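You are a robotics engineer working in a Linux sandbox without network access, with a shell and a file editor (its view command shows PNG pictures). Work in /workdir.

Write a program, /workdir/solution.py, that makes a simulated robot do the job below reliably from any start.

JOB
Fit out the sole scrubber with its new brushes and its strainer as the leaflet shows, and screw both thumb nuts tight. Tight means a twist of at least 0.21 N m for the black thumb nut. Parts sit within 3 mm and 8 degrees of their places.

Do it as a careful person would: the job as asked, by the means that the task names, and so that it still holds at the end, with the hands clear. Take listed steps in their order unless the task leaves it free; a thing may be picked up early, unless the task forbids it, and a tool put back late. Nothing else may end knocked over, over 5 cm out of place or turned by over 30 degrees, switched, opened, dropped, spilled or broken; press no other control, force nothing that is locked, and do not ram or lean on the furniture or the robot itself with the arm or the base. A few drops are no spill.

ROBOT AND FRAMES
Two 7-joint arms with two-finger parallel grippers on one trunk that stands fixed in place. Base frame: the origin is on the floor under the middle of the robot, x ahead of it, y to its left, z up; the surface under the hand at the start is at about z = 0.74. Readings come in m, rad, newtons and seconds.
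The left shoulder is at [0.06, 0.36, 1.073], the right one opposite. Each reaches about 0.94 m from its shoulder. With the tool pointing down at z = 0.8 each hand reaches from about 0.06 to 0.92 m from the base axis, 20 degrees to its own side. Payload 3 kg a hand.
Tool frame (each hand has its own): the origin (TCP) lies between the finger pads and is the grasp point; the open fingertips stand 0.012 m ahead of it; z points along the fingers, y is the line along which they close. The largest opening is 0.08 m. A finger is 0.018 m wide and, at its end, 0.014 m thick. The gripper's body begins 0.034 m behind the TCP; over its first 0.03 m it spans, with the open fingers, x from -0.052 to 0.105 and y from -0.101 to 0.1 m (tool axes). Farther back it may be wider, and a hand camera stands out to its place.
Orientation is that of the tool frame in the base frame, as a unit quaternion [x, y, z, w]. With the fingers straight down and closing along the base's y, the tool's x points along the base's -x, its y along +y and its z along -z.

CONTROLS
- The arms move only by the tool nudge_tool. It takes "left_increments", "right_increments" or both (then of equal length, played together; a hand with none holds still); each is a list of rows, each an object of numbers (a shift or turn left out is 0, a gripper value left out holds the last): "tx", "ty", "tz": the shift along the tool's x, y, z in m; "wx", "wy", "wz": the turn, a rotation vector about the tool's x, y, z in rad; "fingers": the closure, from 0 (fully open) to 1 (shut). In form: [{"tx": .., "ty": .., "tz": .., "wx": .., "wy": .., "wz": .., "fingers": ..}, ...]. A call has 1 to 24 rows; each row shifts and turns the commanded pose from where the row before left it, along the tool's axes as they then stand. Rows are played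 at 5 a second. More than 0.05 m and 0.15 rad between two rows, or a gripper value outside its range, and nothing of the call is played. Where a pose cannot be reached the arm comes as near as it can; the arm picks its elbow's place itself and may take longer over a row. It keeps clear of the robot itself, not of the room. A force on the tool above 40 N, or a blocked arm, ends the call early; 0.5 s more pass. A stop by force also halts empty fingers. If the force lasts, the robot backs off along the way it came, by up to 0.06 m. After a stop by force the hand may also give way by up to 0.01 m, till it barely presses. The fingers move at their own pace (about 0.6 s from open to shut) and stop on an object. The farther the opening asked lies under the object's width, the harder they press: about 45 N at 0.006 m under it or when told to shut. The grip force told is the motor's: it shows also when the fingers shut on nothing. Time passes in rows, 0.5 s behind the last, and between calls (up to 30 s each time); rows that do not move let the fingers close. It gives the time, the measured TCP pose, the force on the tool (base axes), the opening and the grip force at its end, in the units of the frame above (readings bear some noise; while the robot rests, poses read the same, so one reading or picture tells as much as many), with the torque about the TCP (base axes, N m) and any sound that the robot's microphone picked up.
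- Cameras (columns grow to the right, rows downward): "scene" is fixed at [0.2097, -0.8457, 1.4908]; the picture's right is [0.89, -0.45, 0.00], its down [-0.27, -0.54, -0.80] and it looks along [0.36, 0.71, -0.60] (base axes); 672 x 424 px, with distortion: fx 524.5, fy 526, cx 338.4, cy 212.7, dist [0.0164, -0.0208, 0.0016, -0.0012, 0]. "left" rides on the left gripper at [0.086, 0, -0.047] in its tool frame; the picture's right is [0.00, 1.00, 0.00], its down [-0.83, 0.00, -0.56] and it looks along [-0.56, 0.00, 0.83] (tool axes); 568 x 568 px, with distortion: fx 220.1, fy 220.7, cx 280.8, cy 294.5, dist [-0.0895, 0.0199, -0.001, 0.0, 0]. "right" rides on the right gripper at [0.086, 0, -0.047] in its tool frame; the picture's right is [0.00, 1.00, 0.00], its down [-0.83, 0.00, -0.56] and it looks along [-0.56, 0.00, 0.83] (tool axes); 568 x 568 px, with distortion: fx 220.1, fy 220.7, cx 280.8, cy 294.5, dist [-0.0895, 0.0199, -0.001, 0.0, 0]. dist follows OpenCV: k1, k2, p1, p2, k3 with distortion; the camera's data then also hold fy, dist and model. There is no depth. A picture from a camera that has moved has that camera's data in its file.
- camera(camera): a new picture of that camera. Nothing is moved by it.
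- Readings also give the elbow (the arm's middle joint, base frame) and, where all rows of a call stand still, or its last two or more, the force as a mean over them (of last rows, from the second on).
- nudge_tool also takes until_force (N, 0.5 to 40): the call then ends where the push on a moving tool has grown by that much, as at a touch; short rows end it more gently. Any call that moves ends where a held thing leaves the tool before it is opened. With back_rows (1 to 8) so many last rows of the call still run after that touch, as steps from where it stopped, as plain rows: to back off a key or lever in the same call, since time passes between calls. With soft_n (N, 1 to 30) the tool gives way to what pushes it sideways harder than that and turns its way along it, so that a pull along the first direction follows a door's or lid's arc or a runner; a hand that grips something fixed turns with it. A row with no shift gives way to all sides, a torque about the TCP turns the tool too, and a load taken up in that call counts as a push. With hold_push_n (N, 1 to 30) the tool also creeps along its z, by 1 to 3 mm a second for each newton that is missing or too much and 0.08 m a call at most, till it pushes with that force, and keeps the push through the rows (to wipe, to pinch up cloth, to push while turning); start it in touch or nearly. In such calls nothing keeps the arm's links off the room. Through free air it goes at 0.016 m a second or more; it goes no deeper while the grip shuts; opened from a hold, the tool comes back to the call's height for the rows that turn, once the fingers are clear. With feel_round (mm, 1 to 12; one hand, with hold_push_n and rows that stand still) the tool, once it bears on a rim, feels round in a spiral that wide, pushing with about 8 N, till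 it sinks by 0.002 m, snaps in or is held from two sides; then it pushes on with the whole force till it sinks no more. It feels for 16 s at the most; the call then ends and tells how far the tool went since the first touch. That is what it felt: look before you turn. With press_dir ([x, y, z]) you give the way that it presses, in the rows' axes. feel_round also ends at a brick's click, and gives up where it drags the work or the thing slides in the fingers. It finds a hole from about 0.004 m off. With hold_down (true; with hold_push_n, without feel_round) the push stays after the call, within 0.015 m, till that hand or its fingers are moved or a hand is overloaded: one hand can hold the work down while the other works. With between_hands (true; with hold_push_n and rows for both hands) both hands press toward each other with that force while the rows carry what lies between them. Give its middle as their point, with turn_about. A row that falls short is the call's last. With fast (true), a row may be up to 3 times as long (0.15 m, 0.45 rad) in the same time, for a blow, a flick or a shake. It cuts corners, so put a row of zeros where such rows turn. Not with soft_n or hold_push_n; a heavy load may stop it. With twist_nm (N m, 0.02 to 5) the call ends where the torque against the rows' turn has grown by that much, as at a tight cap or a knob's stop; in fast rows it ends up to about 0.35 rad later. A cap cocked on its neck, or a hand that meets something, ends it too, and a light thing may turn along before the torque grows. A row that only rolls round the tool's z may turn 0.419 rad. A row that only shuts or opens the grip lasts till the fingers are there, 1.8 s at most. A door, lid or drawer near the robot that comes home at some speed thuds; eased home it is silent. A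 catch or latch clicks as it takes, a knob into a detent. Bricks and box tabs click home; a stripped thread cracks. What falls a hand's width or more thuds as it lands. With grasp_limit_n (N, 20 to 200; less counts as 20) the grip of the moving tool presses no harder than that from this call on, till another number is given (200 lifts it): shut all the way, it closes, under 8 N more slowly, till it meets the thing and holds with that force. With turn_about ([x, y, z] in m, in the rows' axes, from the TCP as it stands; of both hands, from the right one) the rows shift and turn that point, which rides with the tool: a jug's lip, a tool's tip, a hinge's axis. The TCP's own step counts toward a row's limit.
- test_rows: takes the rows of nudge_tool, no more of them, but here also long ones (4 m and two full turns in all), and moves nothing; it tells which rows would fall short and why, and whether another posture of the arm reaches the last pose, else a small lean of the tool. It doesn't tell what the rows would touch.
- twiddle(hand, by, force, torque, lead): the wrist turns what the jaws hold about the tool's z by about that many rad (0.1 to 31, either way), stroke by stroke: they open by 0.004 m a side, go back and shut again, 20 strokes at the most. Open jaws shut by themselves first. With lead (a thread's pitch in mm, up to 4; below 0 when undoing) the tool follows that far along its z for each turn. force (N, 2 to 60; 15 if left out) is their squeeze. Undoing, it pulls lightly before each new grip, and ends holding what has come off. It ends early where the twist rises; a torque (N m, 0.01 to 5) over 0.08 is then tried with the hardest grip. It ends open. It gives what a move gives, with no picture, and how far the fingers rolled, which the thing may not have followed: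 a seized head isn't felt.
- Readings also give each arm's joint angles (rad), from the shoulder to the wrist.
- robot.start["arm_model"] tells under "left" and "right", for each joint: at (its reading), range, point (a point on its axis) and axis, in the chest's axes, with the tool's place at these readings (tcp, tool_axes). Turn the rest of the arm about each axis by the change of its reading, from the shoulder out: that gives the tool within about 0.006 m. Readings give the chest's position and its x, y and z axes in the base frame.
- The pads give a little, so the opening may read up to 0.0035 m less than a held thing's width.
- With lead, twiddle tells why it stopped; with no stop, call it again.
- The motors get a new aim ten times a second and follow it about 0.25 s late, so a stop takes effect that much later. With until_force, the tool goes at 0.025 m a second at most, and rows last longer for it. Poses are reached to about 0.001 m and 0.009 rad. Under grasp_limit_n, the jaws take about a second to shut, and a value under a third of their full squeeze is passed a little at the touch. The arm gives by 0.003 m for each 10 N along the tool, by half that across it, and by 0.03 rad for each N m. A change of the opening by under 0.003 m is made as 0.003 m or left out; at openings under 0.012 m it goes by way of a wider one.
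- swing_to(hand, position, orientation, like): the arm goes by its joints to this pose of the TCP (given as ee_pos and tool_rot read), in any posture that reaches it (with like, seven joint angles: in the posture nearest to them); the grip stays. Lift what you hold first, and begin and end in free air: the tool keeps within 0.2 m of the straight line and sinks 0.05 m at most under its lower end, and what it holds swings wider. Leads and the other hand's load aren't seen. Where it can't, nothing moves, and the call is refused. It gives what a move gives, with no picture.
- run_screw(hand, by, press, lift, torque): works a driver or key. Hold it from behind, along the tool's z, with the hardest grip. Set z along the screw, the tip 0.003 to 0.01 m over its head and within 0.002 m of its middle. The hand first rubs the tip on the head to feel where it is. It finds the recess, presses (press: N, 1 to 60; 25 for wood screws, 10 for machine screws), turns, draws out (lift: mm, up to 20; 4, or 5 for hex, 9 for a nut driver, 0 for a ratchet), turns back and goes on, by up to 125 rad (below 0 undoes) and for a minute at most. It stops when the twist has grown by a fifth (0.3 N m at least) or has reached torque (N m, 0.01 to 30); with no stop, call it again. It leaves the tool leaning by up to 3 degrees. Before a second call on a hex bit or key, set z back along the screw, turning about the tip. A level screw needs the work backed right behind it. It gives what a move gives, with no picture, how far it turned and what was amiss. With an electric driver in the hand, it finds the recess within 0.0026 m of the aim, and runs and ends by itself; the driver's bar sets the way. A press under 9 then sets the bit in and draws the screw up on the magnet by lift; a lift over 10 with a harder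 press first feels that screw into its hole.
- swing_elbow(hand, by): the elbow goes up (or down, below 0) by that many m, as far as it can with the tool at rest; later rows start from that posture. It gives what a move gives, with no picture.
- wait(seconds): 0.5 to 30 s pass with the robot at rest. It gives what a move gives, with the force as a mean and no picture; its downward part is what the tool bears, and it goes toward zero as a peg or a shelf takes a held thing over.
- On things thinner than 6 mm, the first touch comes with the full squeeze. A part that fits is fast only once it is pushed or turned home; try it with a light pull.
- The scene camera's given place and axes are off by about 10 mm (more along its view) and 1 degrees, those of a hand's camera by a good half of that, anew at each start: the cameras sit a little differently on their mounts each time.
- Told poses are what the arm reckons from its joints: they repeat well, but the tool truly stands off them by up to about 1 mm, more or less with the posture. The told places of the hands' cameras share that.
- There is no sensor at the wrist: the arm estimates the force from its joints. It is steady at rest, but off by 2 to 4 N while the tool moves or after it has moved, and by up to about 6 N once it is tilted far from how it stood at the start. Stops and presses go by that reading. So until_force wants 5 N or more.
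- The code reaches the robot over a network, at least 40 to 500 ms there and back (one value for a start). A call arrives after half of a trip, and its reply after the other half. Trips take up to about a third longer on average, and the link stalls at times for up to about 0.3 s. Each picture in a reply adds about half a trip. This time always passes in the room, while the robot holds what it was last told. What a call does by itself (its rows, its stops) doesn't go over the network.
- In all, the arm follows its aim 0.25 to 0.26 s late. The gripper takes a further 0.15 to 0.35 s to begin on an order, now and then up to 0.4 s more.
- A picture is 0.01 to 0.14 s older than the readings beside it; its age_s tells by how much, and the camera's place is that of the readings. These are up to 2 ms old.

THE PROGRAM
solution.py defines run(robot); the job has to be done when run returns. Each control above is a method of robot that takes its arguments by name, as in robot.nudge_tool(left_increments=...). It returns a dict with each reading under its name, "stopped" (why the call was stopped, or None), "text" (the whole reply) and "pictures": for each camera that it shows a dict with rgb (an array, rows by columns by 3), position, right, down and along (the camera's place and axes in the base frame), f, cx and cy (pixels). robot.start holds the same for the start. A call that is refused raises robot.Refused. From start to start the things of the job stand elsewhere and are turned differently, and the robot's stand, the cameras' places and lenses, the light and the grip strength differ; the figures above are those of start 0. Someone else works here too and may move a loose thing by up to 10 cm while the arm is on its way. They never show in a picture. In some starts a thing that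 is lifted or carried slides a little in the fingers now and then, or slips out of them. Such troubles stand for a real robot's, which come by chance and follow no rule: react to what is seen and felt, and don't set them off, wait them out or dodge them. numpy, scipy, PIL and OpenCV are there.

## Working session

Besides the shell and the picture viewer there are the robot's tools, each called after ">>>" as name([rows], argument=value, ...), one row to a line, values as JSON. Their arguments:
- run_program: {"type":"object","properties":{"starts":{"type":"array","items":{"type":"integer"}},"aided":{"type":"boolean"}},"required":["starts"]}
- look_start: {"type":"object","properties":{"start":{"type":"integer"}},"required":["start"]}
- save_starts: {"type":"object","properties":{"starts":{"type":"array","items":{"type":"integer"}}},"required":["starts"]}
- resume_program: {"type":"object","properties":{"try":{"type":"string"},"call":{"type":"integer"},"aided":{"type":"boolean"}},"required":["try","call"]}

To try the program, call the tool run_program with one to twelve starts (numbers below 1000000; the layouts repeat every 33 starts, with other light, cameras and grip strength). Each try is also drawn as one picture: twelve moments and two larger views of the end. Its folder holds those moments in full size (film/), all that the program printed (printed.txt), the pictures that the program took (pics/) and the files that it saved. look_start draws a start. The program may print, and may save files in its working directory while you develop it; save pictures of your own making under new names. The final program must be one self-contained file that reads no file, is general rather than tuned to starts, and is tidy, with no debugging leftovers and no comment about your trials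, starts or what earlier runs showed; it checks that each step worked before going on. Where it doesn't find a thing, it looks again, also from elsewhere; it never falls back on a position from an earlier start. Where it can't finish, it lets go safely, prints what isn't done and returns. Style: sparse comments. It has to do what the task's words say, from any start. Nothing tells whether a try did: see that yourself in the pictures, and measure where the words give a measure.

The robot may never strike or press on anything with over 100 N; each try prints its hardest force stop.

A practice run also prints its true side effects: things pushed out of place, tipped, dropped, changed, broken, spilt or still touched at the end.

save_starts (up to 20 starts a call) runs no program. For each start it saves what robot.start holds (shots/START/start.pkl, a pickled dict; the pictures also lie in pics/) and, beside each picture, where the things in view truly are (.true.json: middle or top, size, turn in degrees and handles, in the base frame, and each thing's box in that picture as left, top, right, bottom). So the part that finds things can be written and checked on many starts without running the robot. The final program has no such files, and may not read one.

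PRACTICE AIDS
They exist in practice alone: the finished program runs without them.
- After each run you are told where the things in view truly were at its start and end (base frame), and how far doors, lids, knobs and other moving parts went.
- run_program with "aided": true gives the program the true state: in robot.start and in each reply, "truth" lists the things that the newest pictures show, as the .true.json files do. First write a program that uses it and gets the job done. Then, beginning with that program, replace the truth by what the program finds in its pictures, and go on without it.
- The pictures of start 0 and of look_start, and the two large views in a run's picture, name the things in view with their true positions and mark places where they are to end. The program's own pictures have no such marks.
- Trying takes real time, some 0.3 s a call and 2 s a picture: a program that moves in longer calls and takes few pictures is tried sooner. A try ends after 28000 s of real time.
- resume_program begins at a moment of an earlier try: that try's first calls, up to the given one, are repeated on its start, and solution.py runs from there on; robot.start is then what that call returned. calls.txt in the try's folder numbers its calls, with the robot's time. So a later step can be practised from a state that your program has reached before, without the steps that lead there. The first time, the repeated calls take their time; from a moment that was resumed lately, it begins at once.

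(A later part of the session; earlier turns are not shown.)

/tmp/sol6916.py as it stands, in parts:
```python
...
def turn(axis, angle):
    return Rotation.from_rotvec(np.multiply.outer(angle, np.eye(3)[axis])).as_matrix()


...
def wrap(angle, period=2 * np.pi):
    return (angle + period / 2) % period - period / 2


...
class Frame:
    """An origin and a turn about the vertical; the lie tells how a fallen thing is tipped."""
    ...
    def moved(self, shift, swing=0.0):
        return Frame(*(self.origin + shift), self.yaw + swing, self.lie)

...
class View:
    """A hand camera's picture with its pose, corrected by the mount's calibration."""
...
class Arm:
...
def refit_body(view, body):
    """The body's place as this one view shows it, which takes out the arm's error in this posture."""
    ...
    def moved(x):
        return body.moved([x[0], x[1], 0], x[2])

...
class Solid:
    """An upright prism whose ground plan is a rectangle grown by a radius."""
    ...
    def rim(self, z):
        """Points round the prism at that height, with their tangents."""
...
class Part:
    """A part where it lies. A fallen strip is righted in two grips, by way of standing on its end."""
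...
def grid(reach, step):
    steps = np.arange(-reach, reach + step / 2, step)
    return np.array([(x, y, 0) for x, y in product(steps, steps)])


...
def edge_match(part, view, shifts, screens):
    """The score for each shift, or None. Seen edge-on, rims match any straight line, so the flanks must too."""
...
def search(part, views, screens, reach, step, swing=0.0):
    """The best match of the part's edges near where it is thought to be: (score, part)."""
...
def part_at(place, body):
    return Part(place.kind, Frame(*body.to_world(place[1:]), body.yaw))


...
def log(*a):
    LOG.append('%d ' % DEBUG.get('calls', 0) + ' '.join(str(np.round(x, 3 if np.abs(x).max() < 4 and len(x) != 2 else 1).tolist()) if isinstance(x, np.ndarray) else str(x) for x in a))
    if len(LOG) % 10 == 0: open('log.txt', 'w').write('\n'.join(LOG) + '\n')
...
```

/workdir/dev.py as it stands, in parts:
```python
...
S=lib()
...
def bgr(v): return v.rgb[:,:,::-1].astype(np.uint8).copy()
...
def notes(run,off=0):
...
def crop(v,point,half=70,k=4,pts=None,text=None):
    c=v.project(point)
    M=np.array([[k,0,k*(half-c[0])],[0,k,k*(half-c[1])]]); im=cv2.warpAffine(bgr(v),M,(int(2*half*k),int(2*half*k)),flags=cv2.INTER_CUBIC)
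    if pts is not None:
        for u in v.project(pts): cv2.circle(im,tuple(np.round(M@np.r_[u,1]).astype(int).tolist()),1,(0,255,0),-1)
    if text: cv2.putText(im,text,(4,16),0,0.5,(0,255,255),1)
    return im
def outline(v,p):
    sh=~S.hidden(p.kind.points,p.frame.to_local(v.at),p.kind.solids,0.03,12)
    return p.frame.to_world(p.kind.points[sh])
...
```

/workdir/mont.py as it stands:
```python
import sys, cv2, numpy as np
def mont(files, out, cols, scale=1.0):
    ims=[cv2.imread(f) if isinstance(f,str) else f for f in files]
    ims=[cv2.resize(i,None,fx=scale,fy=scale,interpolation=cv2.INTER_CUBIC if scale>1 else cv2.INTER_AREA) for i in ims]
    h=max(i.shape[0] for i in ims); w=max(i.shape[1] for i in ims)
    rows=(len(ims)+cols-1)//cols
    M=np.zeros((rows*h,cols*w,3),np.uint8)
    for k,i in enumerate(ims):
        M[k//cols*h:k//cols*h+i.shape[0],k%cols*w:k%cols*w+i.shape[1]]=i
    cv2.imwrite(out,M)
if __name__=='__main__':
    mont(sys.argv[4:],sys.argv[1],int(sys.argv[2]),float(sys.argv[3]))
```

View /workdir/v/a.png

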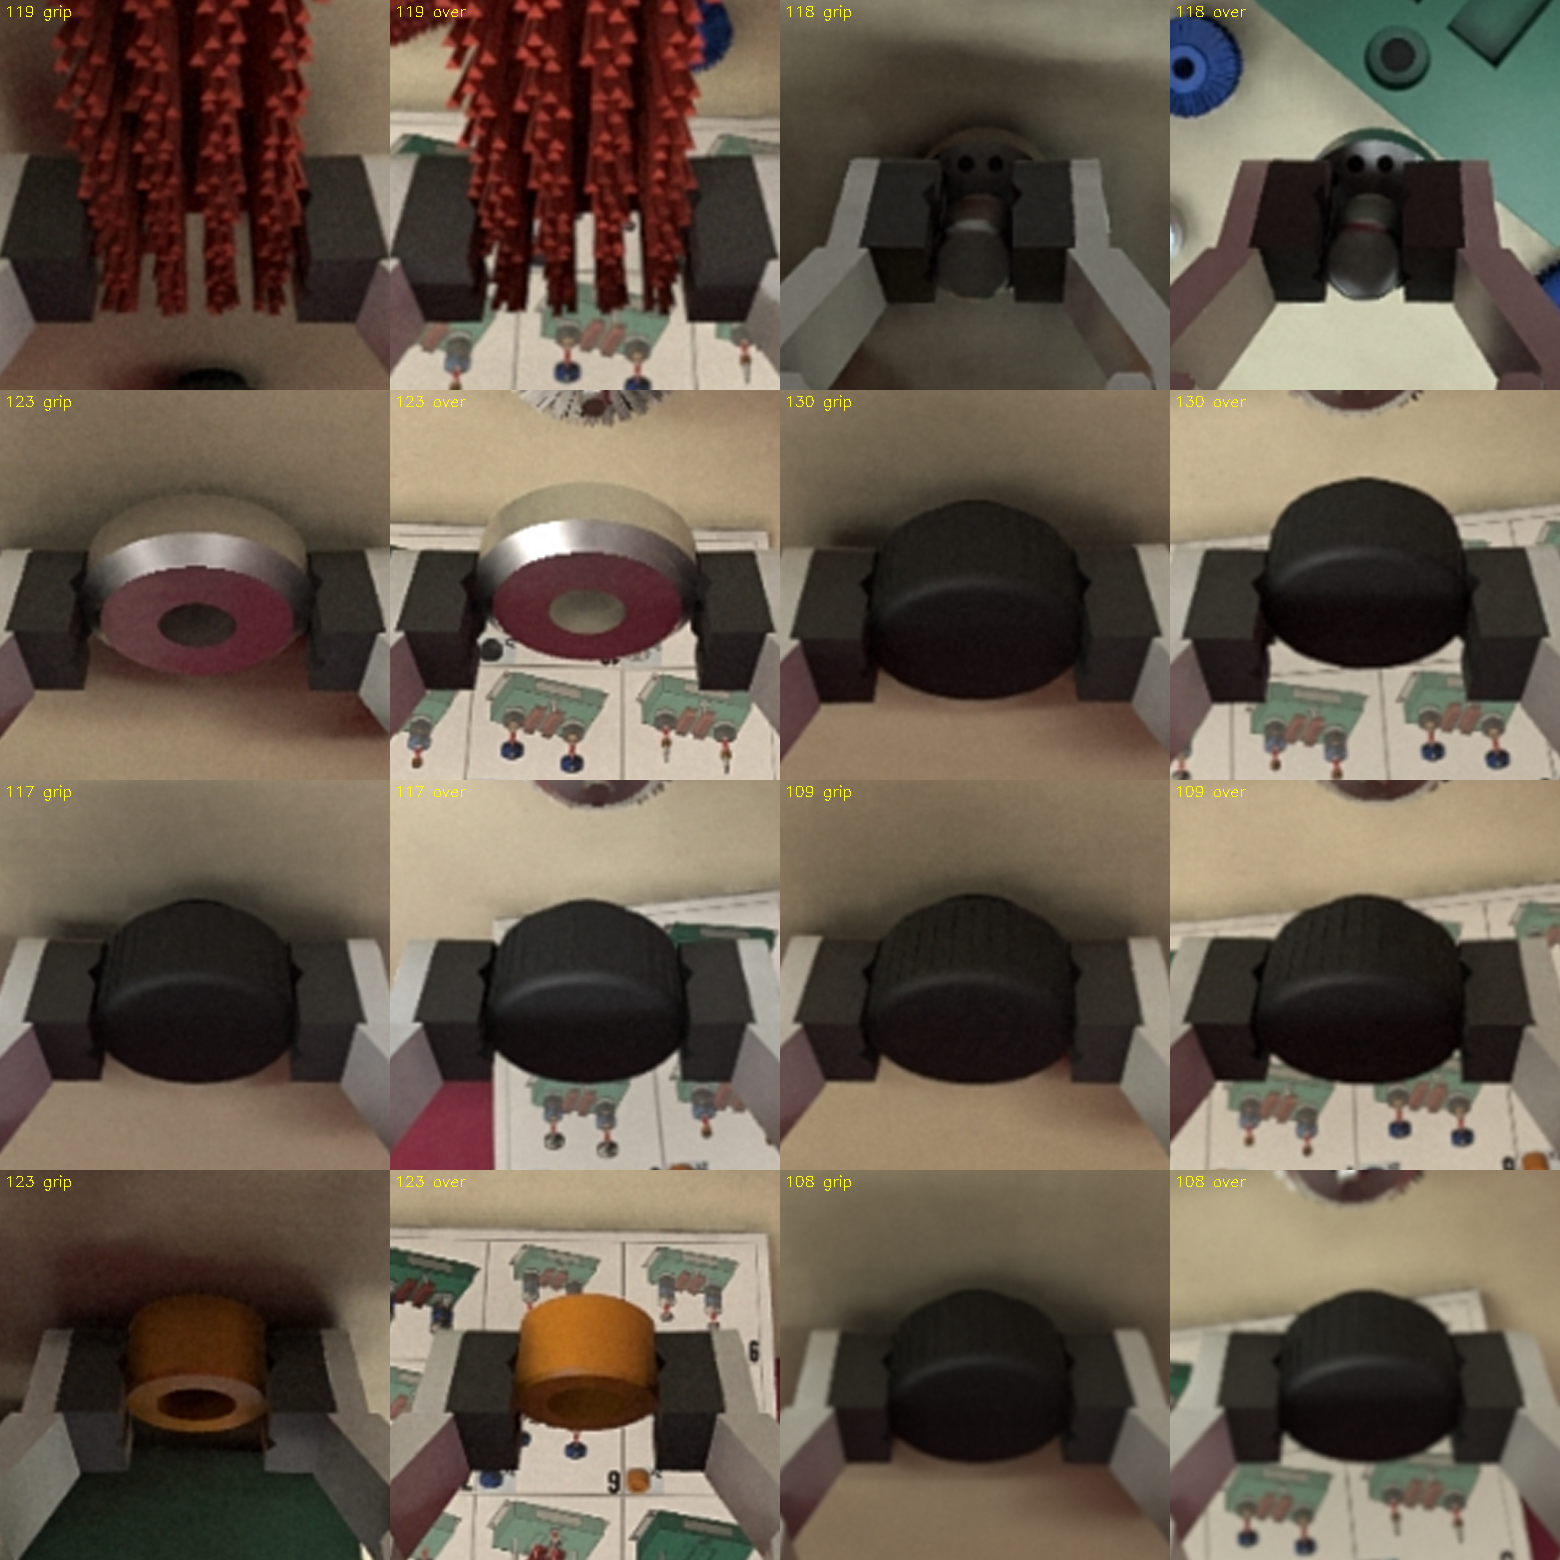

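```bash
cd /workdir && cat > t22.py <<'E'
import sys,re,glob,numpy as np,collections
R=collections.defaultdict(list); show=sys.argv[2:] 
for run in sorted(glob.glob(f'runs/{sys.argv[1]}*')):
    cur=None
    for l in open(run+'/log.txt'):
        w=l.split()
        if w[-1]=='Place': cur=dict(run=run[-3:],call=w[0],kind=' '.join(w[1:-15]),arm=w[-15][0],tries=[],yaw=float(w[-4].strip(',')),tilt=float(w[-3].strip(','))); R[cur['kind']].append(cur)
        elif w[1]=='in':
            v=[float(x) for x in re.findall(r'-?\d+\.?\d*',l)]; cur['tries'].append((v[3:6],v[6],v[7:10],'True' in l))
for k,L in R.items():
    ins=np.array([c['tries'][-1][0][2]-c['tries'][-1][1] for c in L if c['tries']]); bl=[round(t[0][2]-t[1],1) for c in L for t in c['tries'][:-1][:3]]
    print(k,'in-thr: %.1f..%.1f'%(np.percentile(ins,5),np.percentile(ins,90)),'blocked-thr',sorted(bl))
    for c in L:
        if c['tries'] and (len(c['tries'])>1 or k=='thumb nut'): print('   ',c['run'],c['arm'],'y%.0f t%.0f'%(c['yaw']*57.3,c['tilt']*57.3),' '.join('(%.1f,%.1f|%.0f)'%tuple(t[0]) for t in c['tries'][:5]),'F',c['tries'][-1][2][:2])
E
python t22.py 028
```

```text
strainer in-thr: -5.8..-3.7 blocked-thr [4.0, 4.8, 5.2, 5.4, 5.6]
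    118 l y-140 t35 (0.7,0.0|11) (0.9,0.5|10) (-1.2,-0.8|10) (-0.6,0.8|10) (0.5,-0.8|10) F [-1.3, -0.7]
    118 r y10 t-10 (-0.0,0.3|9) (-0.9,-0.2|0) F [0.5, 0.0]
    123 r y10 t-10 (-0.0,0.5|10) (-1.0,0.1|1) F [1.1, 1.6]
red strip brush in-thr: -6.7..-4.8 blocked-thr [1.2, 2.2, 3.5, 4.5]
    118 l y0 t10 (0.4,0.7|10) (-0.7,1.5|-1) F [-1.1, 3.8]
    119 l y-0 t5 (0.3,-0.5|7) (-1.8,-0.6|6) (1.2,-0.5|1) F [0.8, -1.9]
    131 l y-0 t10 (0.1,0.0|8) (-0.6,0.2|-0) F [1.7, 0.0]
splash disc in-thr: -24.0..-22.6 blocked-thr [5.7]
    118 l y-10 t0 (0.4,0.3|112) (-0.9,0.8|82) F [2.5, 2.1]
black ring in-thr: -22.0..-20.6 blocked-thr [4.6]
    101 l y-10 t0 (-0.4,0.4|97) (-1.0,0.6|72) F [-1.2, 0.8]
spacer in-thr: -21.8..-20.4 blocked-thr [1.6, 3.8, 5.3, 5.6]
    105 r y0 t-5 (0.2,0.7|43) (-1.0,0.3|18) F [0.0, 1.9]
    123 l y0 t-10 (1.7,0.5|40) (0.1,0.6|42) (1.4,-0.2|44) (1.5,0.5|30) F [5.4, 2.5]
blue ring in-thr: -21.9..-20.3 blocked-thr [3.9, 4.8, 5.2, 5.2, 5.8, 7.3]
    100 r y0 t0 (-0.3,0.0|64) (-1.1,0.3|37) F [1.5, -0.1]
    100 l y-10 t0 (-0.3,0.4|63) (-1.1,0.3|37) F [-0.2, -0.6]
    109 r y10 t0 (-1.1,0.4|62) (-1.2,0.1|37) F [-1.1, 1.4]
    109 l y-10 t0 (0.1,-0.7|65) (-1.1,-0.8|41) F [-1.7, -1.8]
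    118 l y-10 t-5 (0.3,0.7|63) (-0.8,0.7|38) F [0.8, 1.7]
    131 l y0 t-5 (0.2,-0.1|63) (-0.9,-0.1|36) F [-0.4, 2.6]
white ring in-thr: -22.0..-20.6 blocked-thr [4.6]
    101 l y-10 t0 (-0.6,0.5|29) (-1.2,0.7|3) F [1.5, 4.1]
clamp flange in-thr: -4.4..-3.3 blocked-thr [0.1, 0.3, 0.8]
    123 l y0 t0 (0.4,0.6|4) (-0.8,0.3|5) (0.7,0.2|4) (0.0,-0.3|4) (0.2,0.8|4) F [0.0, 1.3]
thumb nut in-thr: -4.1..-1.5 blocked-thr [2.0, 2.9, 2.9, 3.4, 3.5, 3.5, 3.6, 3.6, 4.3, 4.3, 4.3, 5.3, 5.4, 5.4, 8.8, 8.8, 8.9]
    100 r y0 t0 (0.2,0.3|8) F [1.3, 2.6]
    100 l y-10 t0 (0.2,0.2|7) F [-0.9, 0.7]
    101 r y0 t0 (0.7,0.1|7) F [1.2, 0.2]
    101 l y-10 t0 (1.0,0.6|7) F [0.5, 1.1]
    105 l y-10 t0 (0.3,-0.9|8) F [0.6, -2.0]
    105 r y0 t0 (0.1,0.5|7) F [0.5, 1.6]
    108 r y10 t0 (0.8,0.6|6) F [-0.4, -0.3]
    108 l y-10 t0 (0.5,0.2|14) (-1.2,0.7|14) (0.2,-1.5|7) F [-0.5, -2.8]
    109 l y-10 t0 (-0.2,0.2|14) (-0.8,-0.3|13) (1.6,0.1|14) (0.4,-1.6|7) F [0.7, -0.3]
    109 r y10 t0 (-0.6,0.3|12) (0.0,0.5|6) F [2.7, 1.6]
    117 l y-10 t0 (0.0,-0.3|14) (-1.1,0.5|14) (1.5,0.1|14) (-0.2,-0.8|14) (0.7,2.0|8) F [-0.8, 3.5]
    117 l y-10 t0 (0.7,1.1|7) F [3.8, 1.3]
    118 l y-10 t0 (0.5,1.3|7) F [0.5, 1.4]
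    118 r y10 t0 (-0.4,1.0|7) F [-2.9, 2.0]
    119 r y10 t0 (0.6,-0.2|7) F [1.4, -0.4]
    119 l y-10 t0 (0.6,-1.3|8) F [1.6, -1.1]
    120 l y-10 t0 (0.4,-1.0|7) F [1.8, -2.5]
    120 r y10 t0 (0.5,0.8|8) F [-0.5, 1.9]
    123 r y10 t0 (-0.1,0.2|8) F [-0.2, 0.3]
    123 l y0 t0 (-0.2,0.1|13) (-0.9,0.5|13) (1.5,0.4|6) F [-0.6, 0.7]
    130 l y-10 t0 (0.1,-0.4|19) (-1.1,0.3|19) (1.1,-0.1|19) (-0.2,-0.9|19) (0.1,1.1|19) F [0.3, 0.5]
    130 r y10 t0 (0.9,0.5|6) F [1.6, 0.5]
    130 l y-10 t0 (-0.0,-0.1|15) (-1.0,-0.3|15) (1.6,0.0|15) (-0.2,-1.8|9) F [2.2, -1.1]
    131 l y0 t0 (1.3,0.1|7) F [3.1, 0.2]
    131 r y10 t0 (0.1,0.6|7) F [-0.1, 0.2]
```

```bash
cd /workdir && sed -n '/^197 black/,/seated/p' runs/028_start117/log.txt | cut -c1-220 | head -20; sed -n 197,208p runs/028_start117/calls.txt; cat > t23.py <<'E'
from dev import *
ns=notes('028_start117'); i=min(k for k,n in enumerate(ns) if n['label']=='blocked')
ims=[bgr(ns[i-1].v),bgr(ns[i].v)]
print([ (n['label'],n['call']) for n in ns[i-2:i+2]])
ns=notes('028_start108'); sv=[n for n in ns if n['label']=='sv'][:12]
p=np.array([0.49,0.013,0.745])
mont(ims+[crop(n.v,p,half=70,k=4) for n in (sv[0],sv[6])],'v/a.png',4,0.8)
print([ (q[1],np.round(q[2][1:3],3)) for q in next(n for n in ns if n['label']=='survey')['job']['loose'] if 'disc' in q[1]])
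E
python t23.py
```

```text
197 black ring left 0.0 [0.512, 0.497, 0.754, 0.0, 0.0, 0.0] [0.635, 0.13, 0.889, -0.175, 0.0, 0.0] Place
201  look 0.44 [-0.4, 0.5] q [-0.8, 0.2, 0.5, 2.5, -0.2, 0.5, -0.1] w 15
203   STOP stopped in row 17 (left hand): the force on the tool passed its limit at 40 N (the readings are from after the stop); the commanded pose is now the measured one
203  DESCENT [-0.1, 0.9, 18.2, -0.0, 0.0, -4.0] [-1.0, -0.6, 2.6]
206  MISHAP something is in the hand's way
250  inspect black ring [547.0, 451.6] 2 0:0.39 89:0.28 true []
257  inspect black ring [347.0, -611.1] 2 0:0.00 89:0.11 true []
263  inspect black ring [781.7, -433.5] 2 0:0.39 89:0.18 true []
263 survey 14 of 14
263 black ring left 0.0 [0.547, 0.452, 0.754, 0.0, 0.0, 0.0] [0.635, 0.13, 0.889, -0.175, 0.0, 0.0] Place
267  look 0.44 [0.0, 0.3] q [-1.1, 0.4, 0.8, 2.4, -0.5, 0.6, 0.2] w 31
272  gap -0.7 [-0.3, 0.5, 0.354] 35.8
276  body [0.1, 0.1] 0.0004 q [-0.5, 0.5, 1.0, 1.9, -0.5, 1.0, 0.5] w 29
281  in [0.0, 0.0] False [-0.4, 1.0, 70.5] 92 [0.4, 0.6, 0.3]
288  seated 0.34 0.18
197 292.3 s camera
198 297.1 s nudge_tool
199 299.7 s nudge_tool
200 300.7 s wait
201 300.8 s camera
202 302.1 s nudge_tool
203 306.0 s nudge_tool
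204 307.0 s wait
205 307.1 s camera
206 308.7 s nudge_tool
207 312.3 s nudge_tool
208 313.4 s wait
[('done', 197), ('pick', 201), ('blocked', 205), ('sv', 209)]
[('splash disc', array([ 0.8  , -0.114]))]
```

View /workdir/v/a.png

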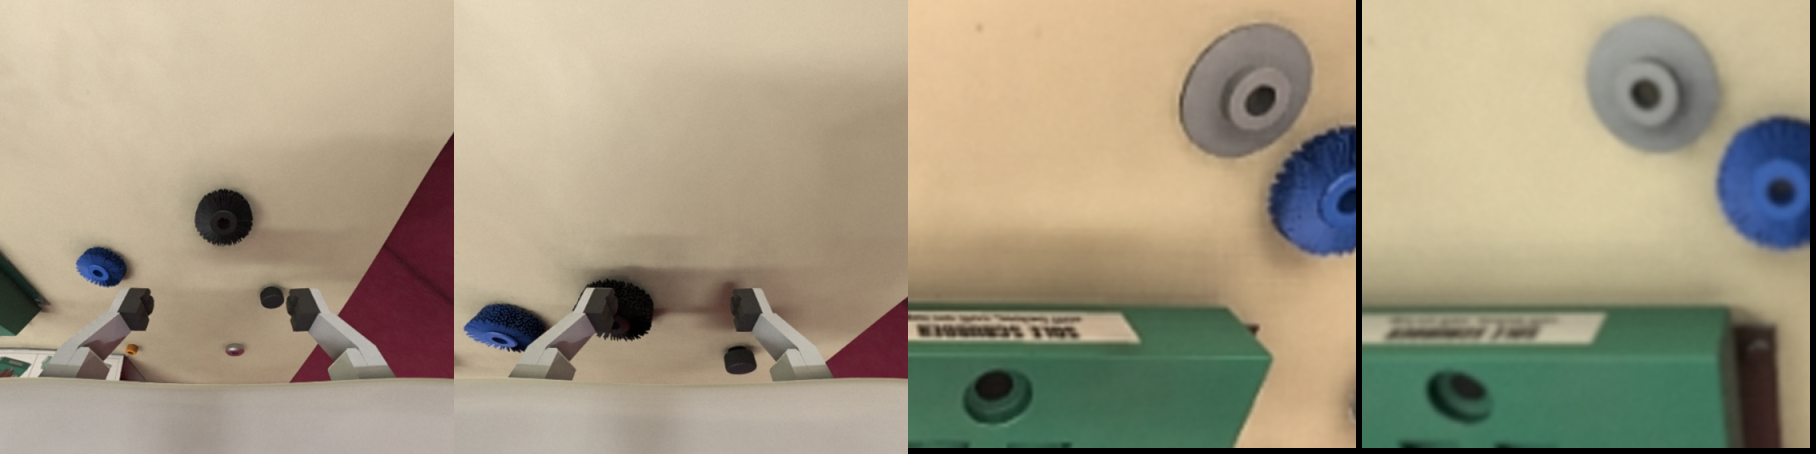

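```bash
cd /workdir && cat > t24.py <<'E'
from dev import *
import collections
def clear(self, points):
    rays = (np.asarray(points, float) - self.at) @ self.tool
    eye = (self.at - self.tcp) @ self.tool
    crossing = eye + rays * (0.012 - eye[0]) / np.minimum(rays[..., :1], -1e-6)
    return (np.abs(crossing[..., 1]) < self.gapp/2) | (crossing[..., 2] > 0.015)
S.View.clear_of_hand=clear
zs=np.arange(-0.012,0.004,0.0005)
def slide(v,part):
    s=S.edge_match(part,v,zs[:,None]*S.UP,[])
    if s is None: return np.nan,0,0
    k=s.argmax(); far=np.abs(zs-zs[k])>0.0021
    return zs[k]*1000,s[k],s[far].max()
R=collections.defaultdict(list)
for run in sorted(glob.glob('runs/028*')):
    ns=notes(run)
    for i,n in enumerate(ns):
        if n['label']=='over' and ns[i-1]['label']=='grip':
            g=ns[i-1]; p=g.part; gv,ov=g.v,n.v; gv.gapp=ov.gapp=g['gap']
            held=(p.frame.origin-gv.tcp)@gv.tool*[1,0,1]
            yaw=lambda v:np.arctan2(-v.tool[0,1],v.tool[1,1])
            dy=S.wrap(p.frame.yaw-yaw(gv)+np.pi/4,np.pi/2)-np.pi/4; base=p.frame.yaw-yaw(gv)-dy
            r=[slide(v,S.Part(p.kind,S.Frame(*(v.tcp+v.tool@held),yaw(v)+base))) for v in (gv,ov)]
            R[p.kind.name].append((run[-3:],g['call'],*r[0],*r[1])); del g['_v'],n['_v']
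for k,L in R.items():
    a=np.array([l[2:] for l in L]); print(k,'grip z %.1f±%.1f s%.2f  over z %.1f±%.1f s%.2f m%.2f'%(np.nanmedian(a[:,0]),np.nanstd(a[:,0]),np.median(a[:,1]),np.nanmedian(a[:,3]),np.nanstd(a[:,3]),np.median(a[:,4]),np.median(a[:,4]-a[:,5])))
    for l in L:
        if not abs(l[5]-np.nanmedian(a[:,3]))<1.3 or not abs(l[5]-l[2])<1.1: print('   %s %d  %.1f %.2f %.2f | %.1f %.2f %.2f'%l)
E
python t24.py
```

```text
strainer grip z 0.0±0.5 s0.34  over z 1.5±0.3 s0.30 m0.14
   100 87  0.0 0.32 0.16 | 1.5 0.22 0.11
   101 87  -0.5 0.37 0.15 | 2.0 0.34 0.13
   105 86  0.0 0.33 0.11 | 1.5 0.34 0.20
   108 88  -0.5 0.37 0.17 | 1.5 0.30 0.21
   117 86  0.0 0.34 0.14 | 1.5 0.30 0.12
   118 86  nan 0.00 0.00 | nan 0.00 0.00
   118 280  0.0 0.38 0.10 | 1.5 0.27 0.05
   120 86  -0.5 0.37 0.15 | 2.0 0.31 0.20
   130 86  0.0 0.39 0.10 | 1.5 0.33 0.19
red strip brush grip z 0.5±5.0 s0.03  over z 1.0±4.3 s0.04 m0.02
   100 172  -0.5 0.35 0.23 | -0.5 0.29 0.26
   101 112  nan 0.00 0.00 | nan 0.00 0.00
   105 109  -11.0 0.02 0.01 | -8.5 0.01 0.01
   105 134  nan 0.00 0.00 | nan 0.00 0.00
   108 116  2.5 0.33 0.13 | 3.5 0.35 0.21
   109 109  0.0 0.02 0.01 | 2.5 0.01 0.01
   109 135  3.5 0.36 0.22 | 3.5 0.32 0.21
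   117 109  3.5 0.03 0.03 | 3.5 0.08 0.05
   117 132  0.0 0.22 0.08 | 1.5 0.27 0.05
   118 347  -9.0 0.00 0.00 | -7.5 0.00 -0.01
   120 112  -11.0 0.00 0.00 | -2.5 0.03 0.00
   120 153  -12.0 0.00 0.00 | -4.5 0.00 0.00
   123 318  -5.5 0.00 0.00 | -7.5 0.01 -0.00
   130 110  -4.5 0.01 0.01 | -5.0 0.01 0.01
   130 136  nan 0.00 0.00 | nan 0.00 0.00
   131 181  1.5 0.01 0.01 | -10.0 0.02 0.01
   131 225  2.0 0.10 0.07 | 3.0 0.06 0.06
splash disc grip z 1.0±0.4 s0.47  over z 1.0±0.5 s0.41 m0.23
black ring grip z 0.5±0.4 s0.28  over z 0.8±1.9 s0.20 m0.13
   119 225  1.0 0.26 0.09 | -8.0 0.18 0.07
   119 249  0.5 0.30 0.11 | -3.0 0.16 0.14
spacer grip z 0.5±0.6 s0.38  over z 1.0±0.9 s0.31 m0.16
   100 344  -0.5 0.38 0.15 | -1.0 0.30 0.14
   100 426  -0.5 0.36 0.10 | -1.0 0.27 0.16
   100 449  -0.5 0.38 0.17 | -0.5 0.35 0.25
   101 318  0.0 0.35 0.20 | 1.5 0.31 0.15
   108 343  0.5 0.40 0.25 | 2.0 0.32 0.21
   109 353  -1.0 0.39 0.18 | 0.5 0.25 0.13
   109 438  -0.5 0.45 0.23 | 1.0 0.34 0.25
   117 438  0.0 0.46 0.25 | -0.5 0.39 0.29
   118 584  -0.5 0.36 0.15 | -0.5 0.32 0.12
   119 570  0.0 0.36 0.13 | 1.5 0.29 0.12
   120 273  0.5 0.36 0.13 | -0.5 0.30 0.16
   120 395  -0.5 0.46 0.35 | -0.5 0.48 0.37
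   123 466  1.0 0.34 0.15 | -2.5 0.30 0.16
   130 255  0.5 0.34 0.15 | 2.0 0.30 0.14
blue ring grip z 1.0±0.5 s0.27  over z 0.8±0.5 s0.22 m0.13
   120 323  -1.0 0.20 0.09 | 0.5 0.14 0.06
white ring grip z 0.5±0.4 s0.27  over z 1.0±0.5 s0.21 m0.13
   120 420  0.5 0.27 0.11 | -0.5 0.16 0.08
   131 608  0.0 0.30 0.23 | 1.5 0.24 0.19
clamp flange grip z 0.5±0.4 s0.43  over z 0.5±0.6 s0.42 m0.27
   109 576  -0.5 0.40 0.16 | -1.0 0.35 0.14
   123 653  1.0 0.36 0.18 | -1.5 0.34 0.19
thumb nut grip z 0.0±0.6 s0.35  over z 0.0±0.9 s0.33 m0.19
   130 628  2.0 0.33 0.19 | -3.0 0.37 0.33
   130 839  0.5 0.39 0.18 | 2.0 0.31 0.12
   130 961  1.0 0.34 0.26 | 1.5 0.28 0.25
```

```bash
cd /workdir && cat > t25.py <<'E'
from dev import *
ns=notes('028_start119'); L=[n for n in ns if 104<n['call']<140]
print([(n['label'],n['call']) for n in L])
ims=[]
for n in L:
    v=n.v
    if n['label']=='pick': p=n.part; ims.append(crop(v,p.middle,half=110,k=2.6,pts=outline(v,p),text='pick')); print(p.frame.origin,p.frame.yaw,[t for t in n['truth'] or []])
    if n['label']=='done': p=S.part_at(n.place,S.refit_body(v,n.body)); ims.append(crop(v,p.middle,half=110,k=2.6,pts=outline(v,p),text='done'))
    if n['label'] in('in','grip'): ims.append(bgr(v))
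mont(ims,'v/a.png',4,0.8)
E
python t25.py
```

```text
[('pick', 107), ('grip', 112), ('over', 116), ('in', 123), ('done', 137)]
[0.754 0.297 0.74 ] 1.4174946098185914 []
```

View /workdir/v/a.png

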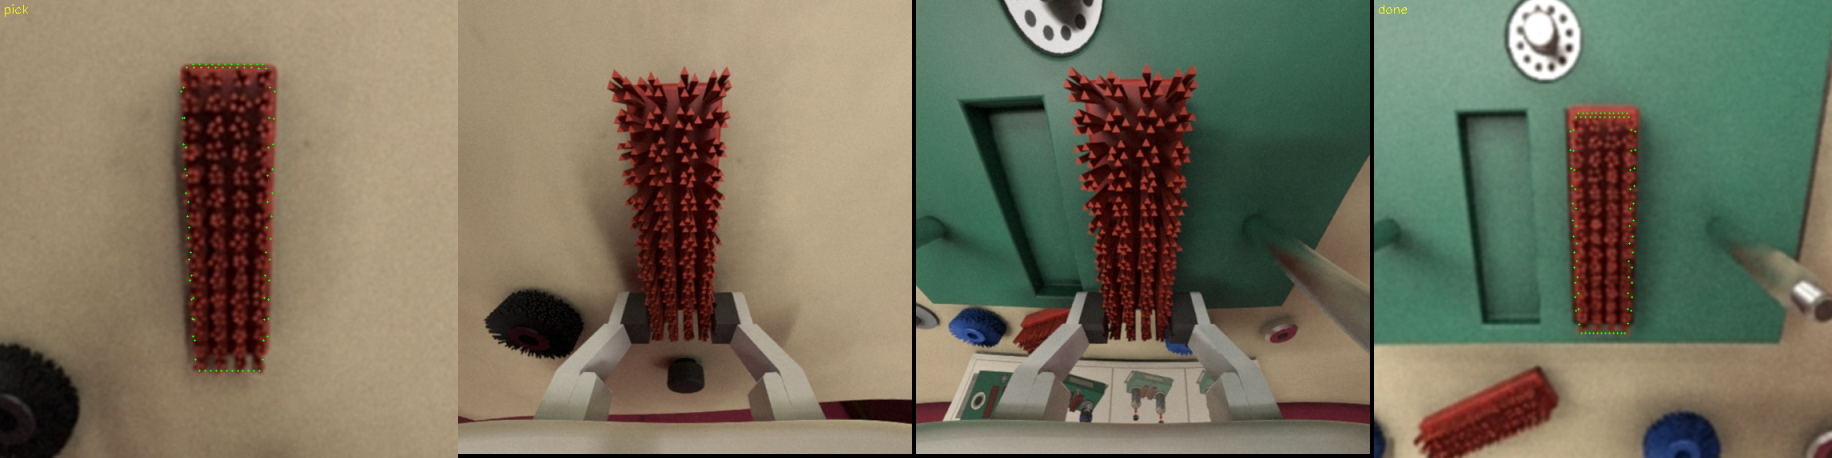

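```bash
cd /workdir && cat > t26.py <<'E'
from dev import *
for run in sorted(glob.glob('runs/028*')):
    ns=notes(run); o=[]
    for n in ns:
        if n['label']=='done' and n.place.kind is S.STRIP:
            v=n.v; body=S.refit_body(v,n.body); seat=S.part_at(n.place,body); deck=[S.Solid(0,-0.05,0,S.BODY_HALF,body)]
            r=[S.search(seat,[v],deck,0.002,0.0007)]
            for lean in (-0.105,0.105):
                f=S.Frame(*(seat.frame.origin+[-np.sign(lean)*0.002,0,0.0052]),seat.frame.yaw,S.turn(1,lean)); r.append(S.search(S.Part(S.STRIP,f),[v],deck,0.002,0.0007))
            r.append(S.search(S.Part(S.STRIP,seat.frame.moved([0,0,0.0105])),[v],deck,0.003,0.0007))
            o.append(' '.join('%.2f'%s for s,p in r)+' '+str(np.round((r[0][1].frame.origin-seat.frame.origin)[:2]*1000,1)))
    print(run[-3:],' | '.join(o))
E
python t26.py
```

```text
100 0.67 0.69 0.64 0.65 [-1.3  0.1] | 0.52 0.45 0.66 0.57 [-0.6 -0.6]
101 0.48 0.49 0.60 0.59 [-1.3  0.1] | 0.59 0.56 0.57 0.70 [-1.3  0.1]
105 0.68 0.68 0.63 0.61 [-0.6  0.1] | 0.49 0.45 0.61 0.59 [ 0.1 -0.6]
108 0.63 0.73 0.58 0.63 [-1.3  0.1] | 0.74 0.75 0.63 0.62 [-1.3 -0.6]
109 0.62 0.68 0.59 0.61 [-1.3  0.1] | 0.63 0.69 0.61 0.64 [-1.3  0.1]
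117 0.55 0.60 0.55 0.61 [-1.3  0.1] | 0.49 0.45 0.58 0.58 [-0.6  0.1]
118 0.64 0.69 0.64 0.65 [-0.6 -0.6] | 0.64 0.67 0.62 0.67 [-1.3  0.1]
119 0.43 0.48 0.64 0.62 [-2.  -0.6] | 0.59 0.61 0.58 0.60 [-0.6  0.1]
120 0.62 0.67 0.59 0.68 [-1.3  0.1] | 0.62 0.69 0.60 0.61 [-0.6  0.1]
123 0.59 0.66 0.58 0.62 [-0.6 -0.6] | 0.60 0.70 0.57 0.66 [-1.3  0.8]
130 0.65 0.66 0.60 0.61 [-0.6 -0.6] | 0.52 0.47 0.60 0.60 [-1.3 -0.6]
131 0.63 0.74 0.62 0.68 [-0.6  0.1] | 0.63 0.68 0.59 0.62 [-1.3 -0.6]
```

```bash
cd /workdir && cat > t25.py <<'E'
from dev import *
ns=notes('028_start118'); L=[n for n in ns if 77<n['call']<100 or 271<n['call']<282]
ims=[]
for n in L:
    v=n.v
    if n['label']=='pick': p=n.part; ims.append(crop(v,p.middle,half=40,k=6,pts=outline(v,p),text='pick')); ims.append(bgr(v)); print(p.frame.origin,v.tcp,v.at)
    if n['label'] in('in',): ims.append(bgr(v))
mont(ims,'v/a.png',5,0.7)
print([np.round(q[2][1:3],4) for n in ns if n['label']=='survey' for q in n['job']['loose'] if 'strainer' in q[1]])
E
python t25.py
```

```text
[ 0.816 -0.008  0.74 ] [ 0.813 -0.011  0.866] [ 0.857 -0.013  0.958]
[ 0.811 -0.01   0.74 ] [ 0.81  -0.01   0.866] [ 0.729 -0.05   0.901]
[array([ 0.813, -0.009]), array([ 0.811, -0.01 ])]
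```

View /workdir/v/a.png

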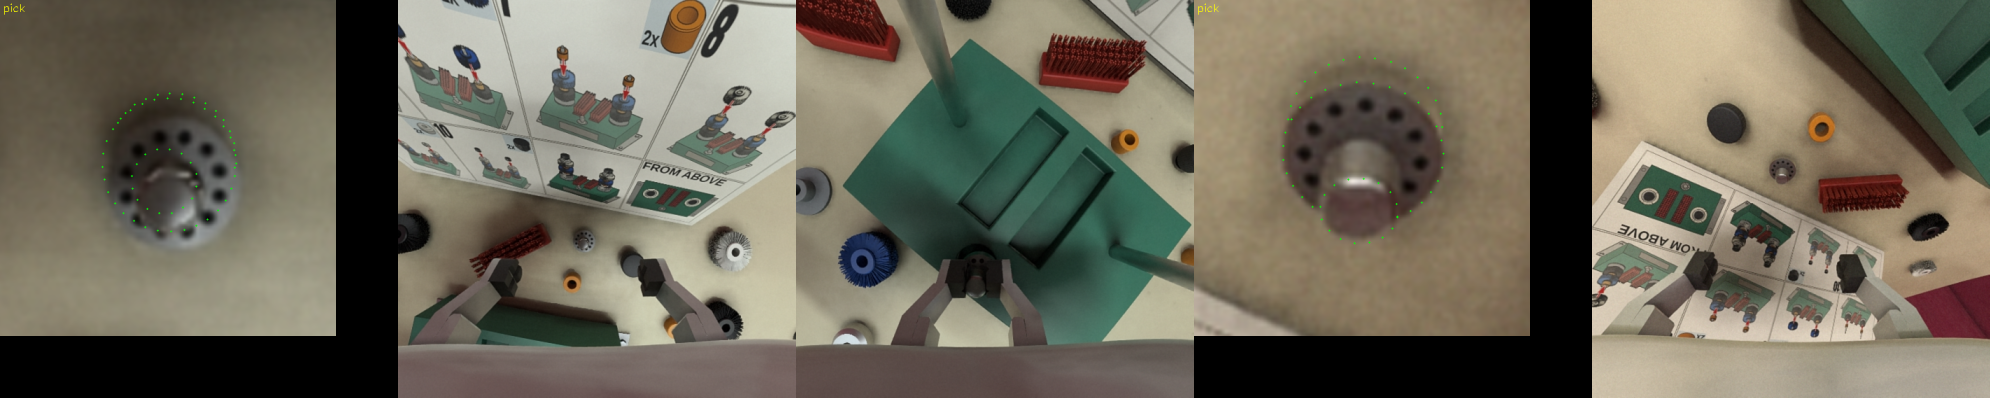

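```bash
cd /workdir && cat > t27.py <<'E'
from dev import *
import copy
K=S.STRAINER; base=(K.points.copy(),K.tangents.copy())
V=[]
for run in sorted(glob.glob('runs/028*')+glob.glob('runs/027*')):
    for n in notes(run):
        if n['label']=='pick' and n.part.kind is K and n.part.upright: V.append((run[-3:],n.v,n.part))
def test(name):
    o=[]
    for r,v,p in V:
        if r=='118' and p.frame.origin[0]>0.814: p=S.Part(K,S.Frame(0.8122,-0.0092,0.74,0))
        g=S.grid(0.008,0.0005); s=S.edge_match(p,v,g,[]); d=np.linalg.norm(g,axis=1)
        o.append((round(s[d<0.0016].max()-s[d>0.0025].max(),2),r,round(s[d<0.0016].max(),2)))
    print(name,sorted(o)[:6],np.median([x[0] for x in o]))
test('base')
def setm(rims):
    K.points,K.tangents=(np.concatenate(c) for c in zip(*[S.Solid(r*1e-3,0,0).rim(z*1e-3) for r,z in rims]))
for rims in ([(15,0),(15,10),(6.7,28),(6.7,28)],[(15,10),(6.7,28),(6.7,28)],[(15,0),(15,10),(15,10),(6.7,28),(6.7,28),(6.7,28)],[(15,0),(15,10),(6.7,28),(6.7,28),(12.8,10),(9.2,10)],[(15,0),(15,10),(6.7,28),(6.7,28),(6.7,22)]):
    setm(rims); test(str(rims))
E
python t27.py
```

```text
base [(np.float64(-0.05), '118', np.float64(0.28)), (np.float64(0.07), 't13', np.float64(0.41)), (np.float64(0.13), '123', np.float64(0.47)), (np.float64(0.14), '108', np.float64(0.5)), (np.float64(0.15), 't13', np.float64(0.43)), (np.float64(0.16), '131', np.float64(0.51))] 0.18
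[(15, 0), (15, 10), (6.7, 28), (6.7, 28)] [(np.float64(-0.05), '118', np.float64(0.24)), (np.float64(0.09), 't14', np.float64(0.4)), (np.float64(0.1), 't13', np.float64(0.45)), (np.float64(0.13), '108', np.float64(0.45)), (np.float64(0.13), '123', np.float64(0.42)), (np.float64(0.14), '105', np.float64(0.45))] 0.17
[(15, 10), (6.7, 28), (6.7, 28)] [(np.float64(0.02), '118', np.float64(0.27)), (np.float64(0.08), 't14', np.float64(0.43)), (np.float64(0.11), 't17', np.float64(0.42)), (np.float64(0.13), '105', np.float64(0.47)), (np.float64(0.14), '117', np.float64(0.45)), (np.float64(0.15), '118', np.float64(0.45))] 0.18
[(15, 0), (15, 10), (15, 10), (6.7, 28), (6.7, 28), (6.7, 28)] [(np.float64(-0.01), '118', np.float64(0.27)), (np.float64(0.12), 't13', np.float64(0.45)), (np.float64(0.12), 't14', np.float64(0.42)), (np.float64(0.14), '108', np.float64(0.47)), (np.float64(0.14), '123', np.float64(0.45)), (np.float64(0.15), '131', np.float64(0.47))] 0.19
[(15, 0), (15, 10), (6.7, 28), (6.7, 28), (12.8, 10), (9.2, 10)] [(np.float64(-0.08), '118', np.float64(0.2)), (np.float64(0.0), 't14', np.float64(0.3)), (np.float64(0.02), '105', np.float64(0.33)), (np.float64(0.04), '100', np.float64(0.32)), (np.float64(0.04), 't13', np.float64(0.31)), (np.float64(0.04), 't18', np.float64(0.33))] 0.07
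[(15, 0), (15, 10), (6.7, 28), (6.7, 28), (6.7, 22)] [(np.float64(-0.02), '118', np.float64(0.23)), (np.float64(0.07), 't14', np.float64(0.37)), (np.float64(0.08), '123', np.float64(0.38)), (np.float64(0.09), '108', np.float64(0.41)), (np.float64(0.1), '105', np.float64(0.41)), (np.float64(0.1), '131', np.float64(0.42))] 0.13
```

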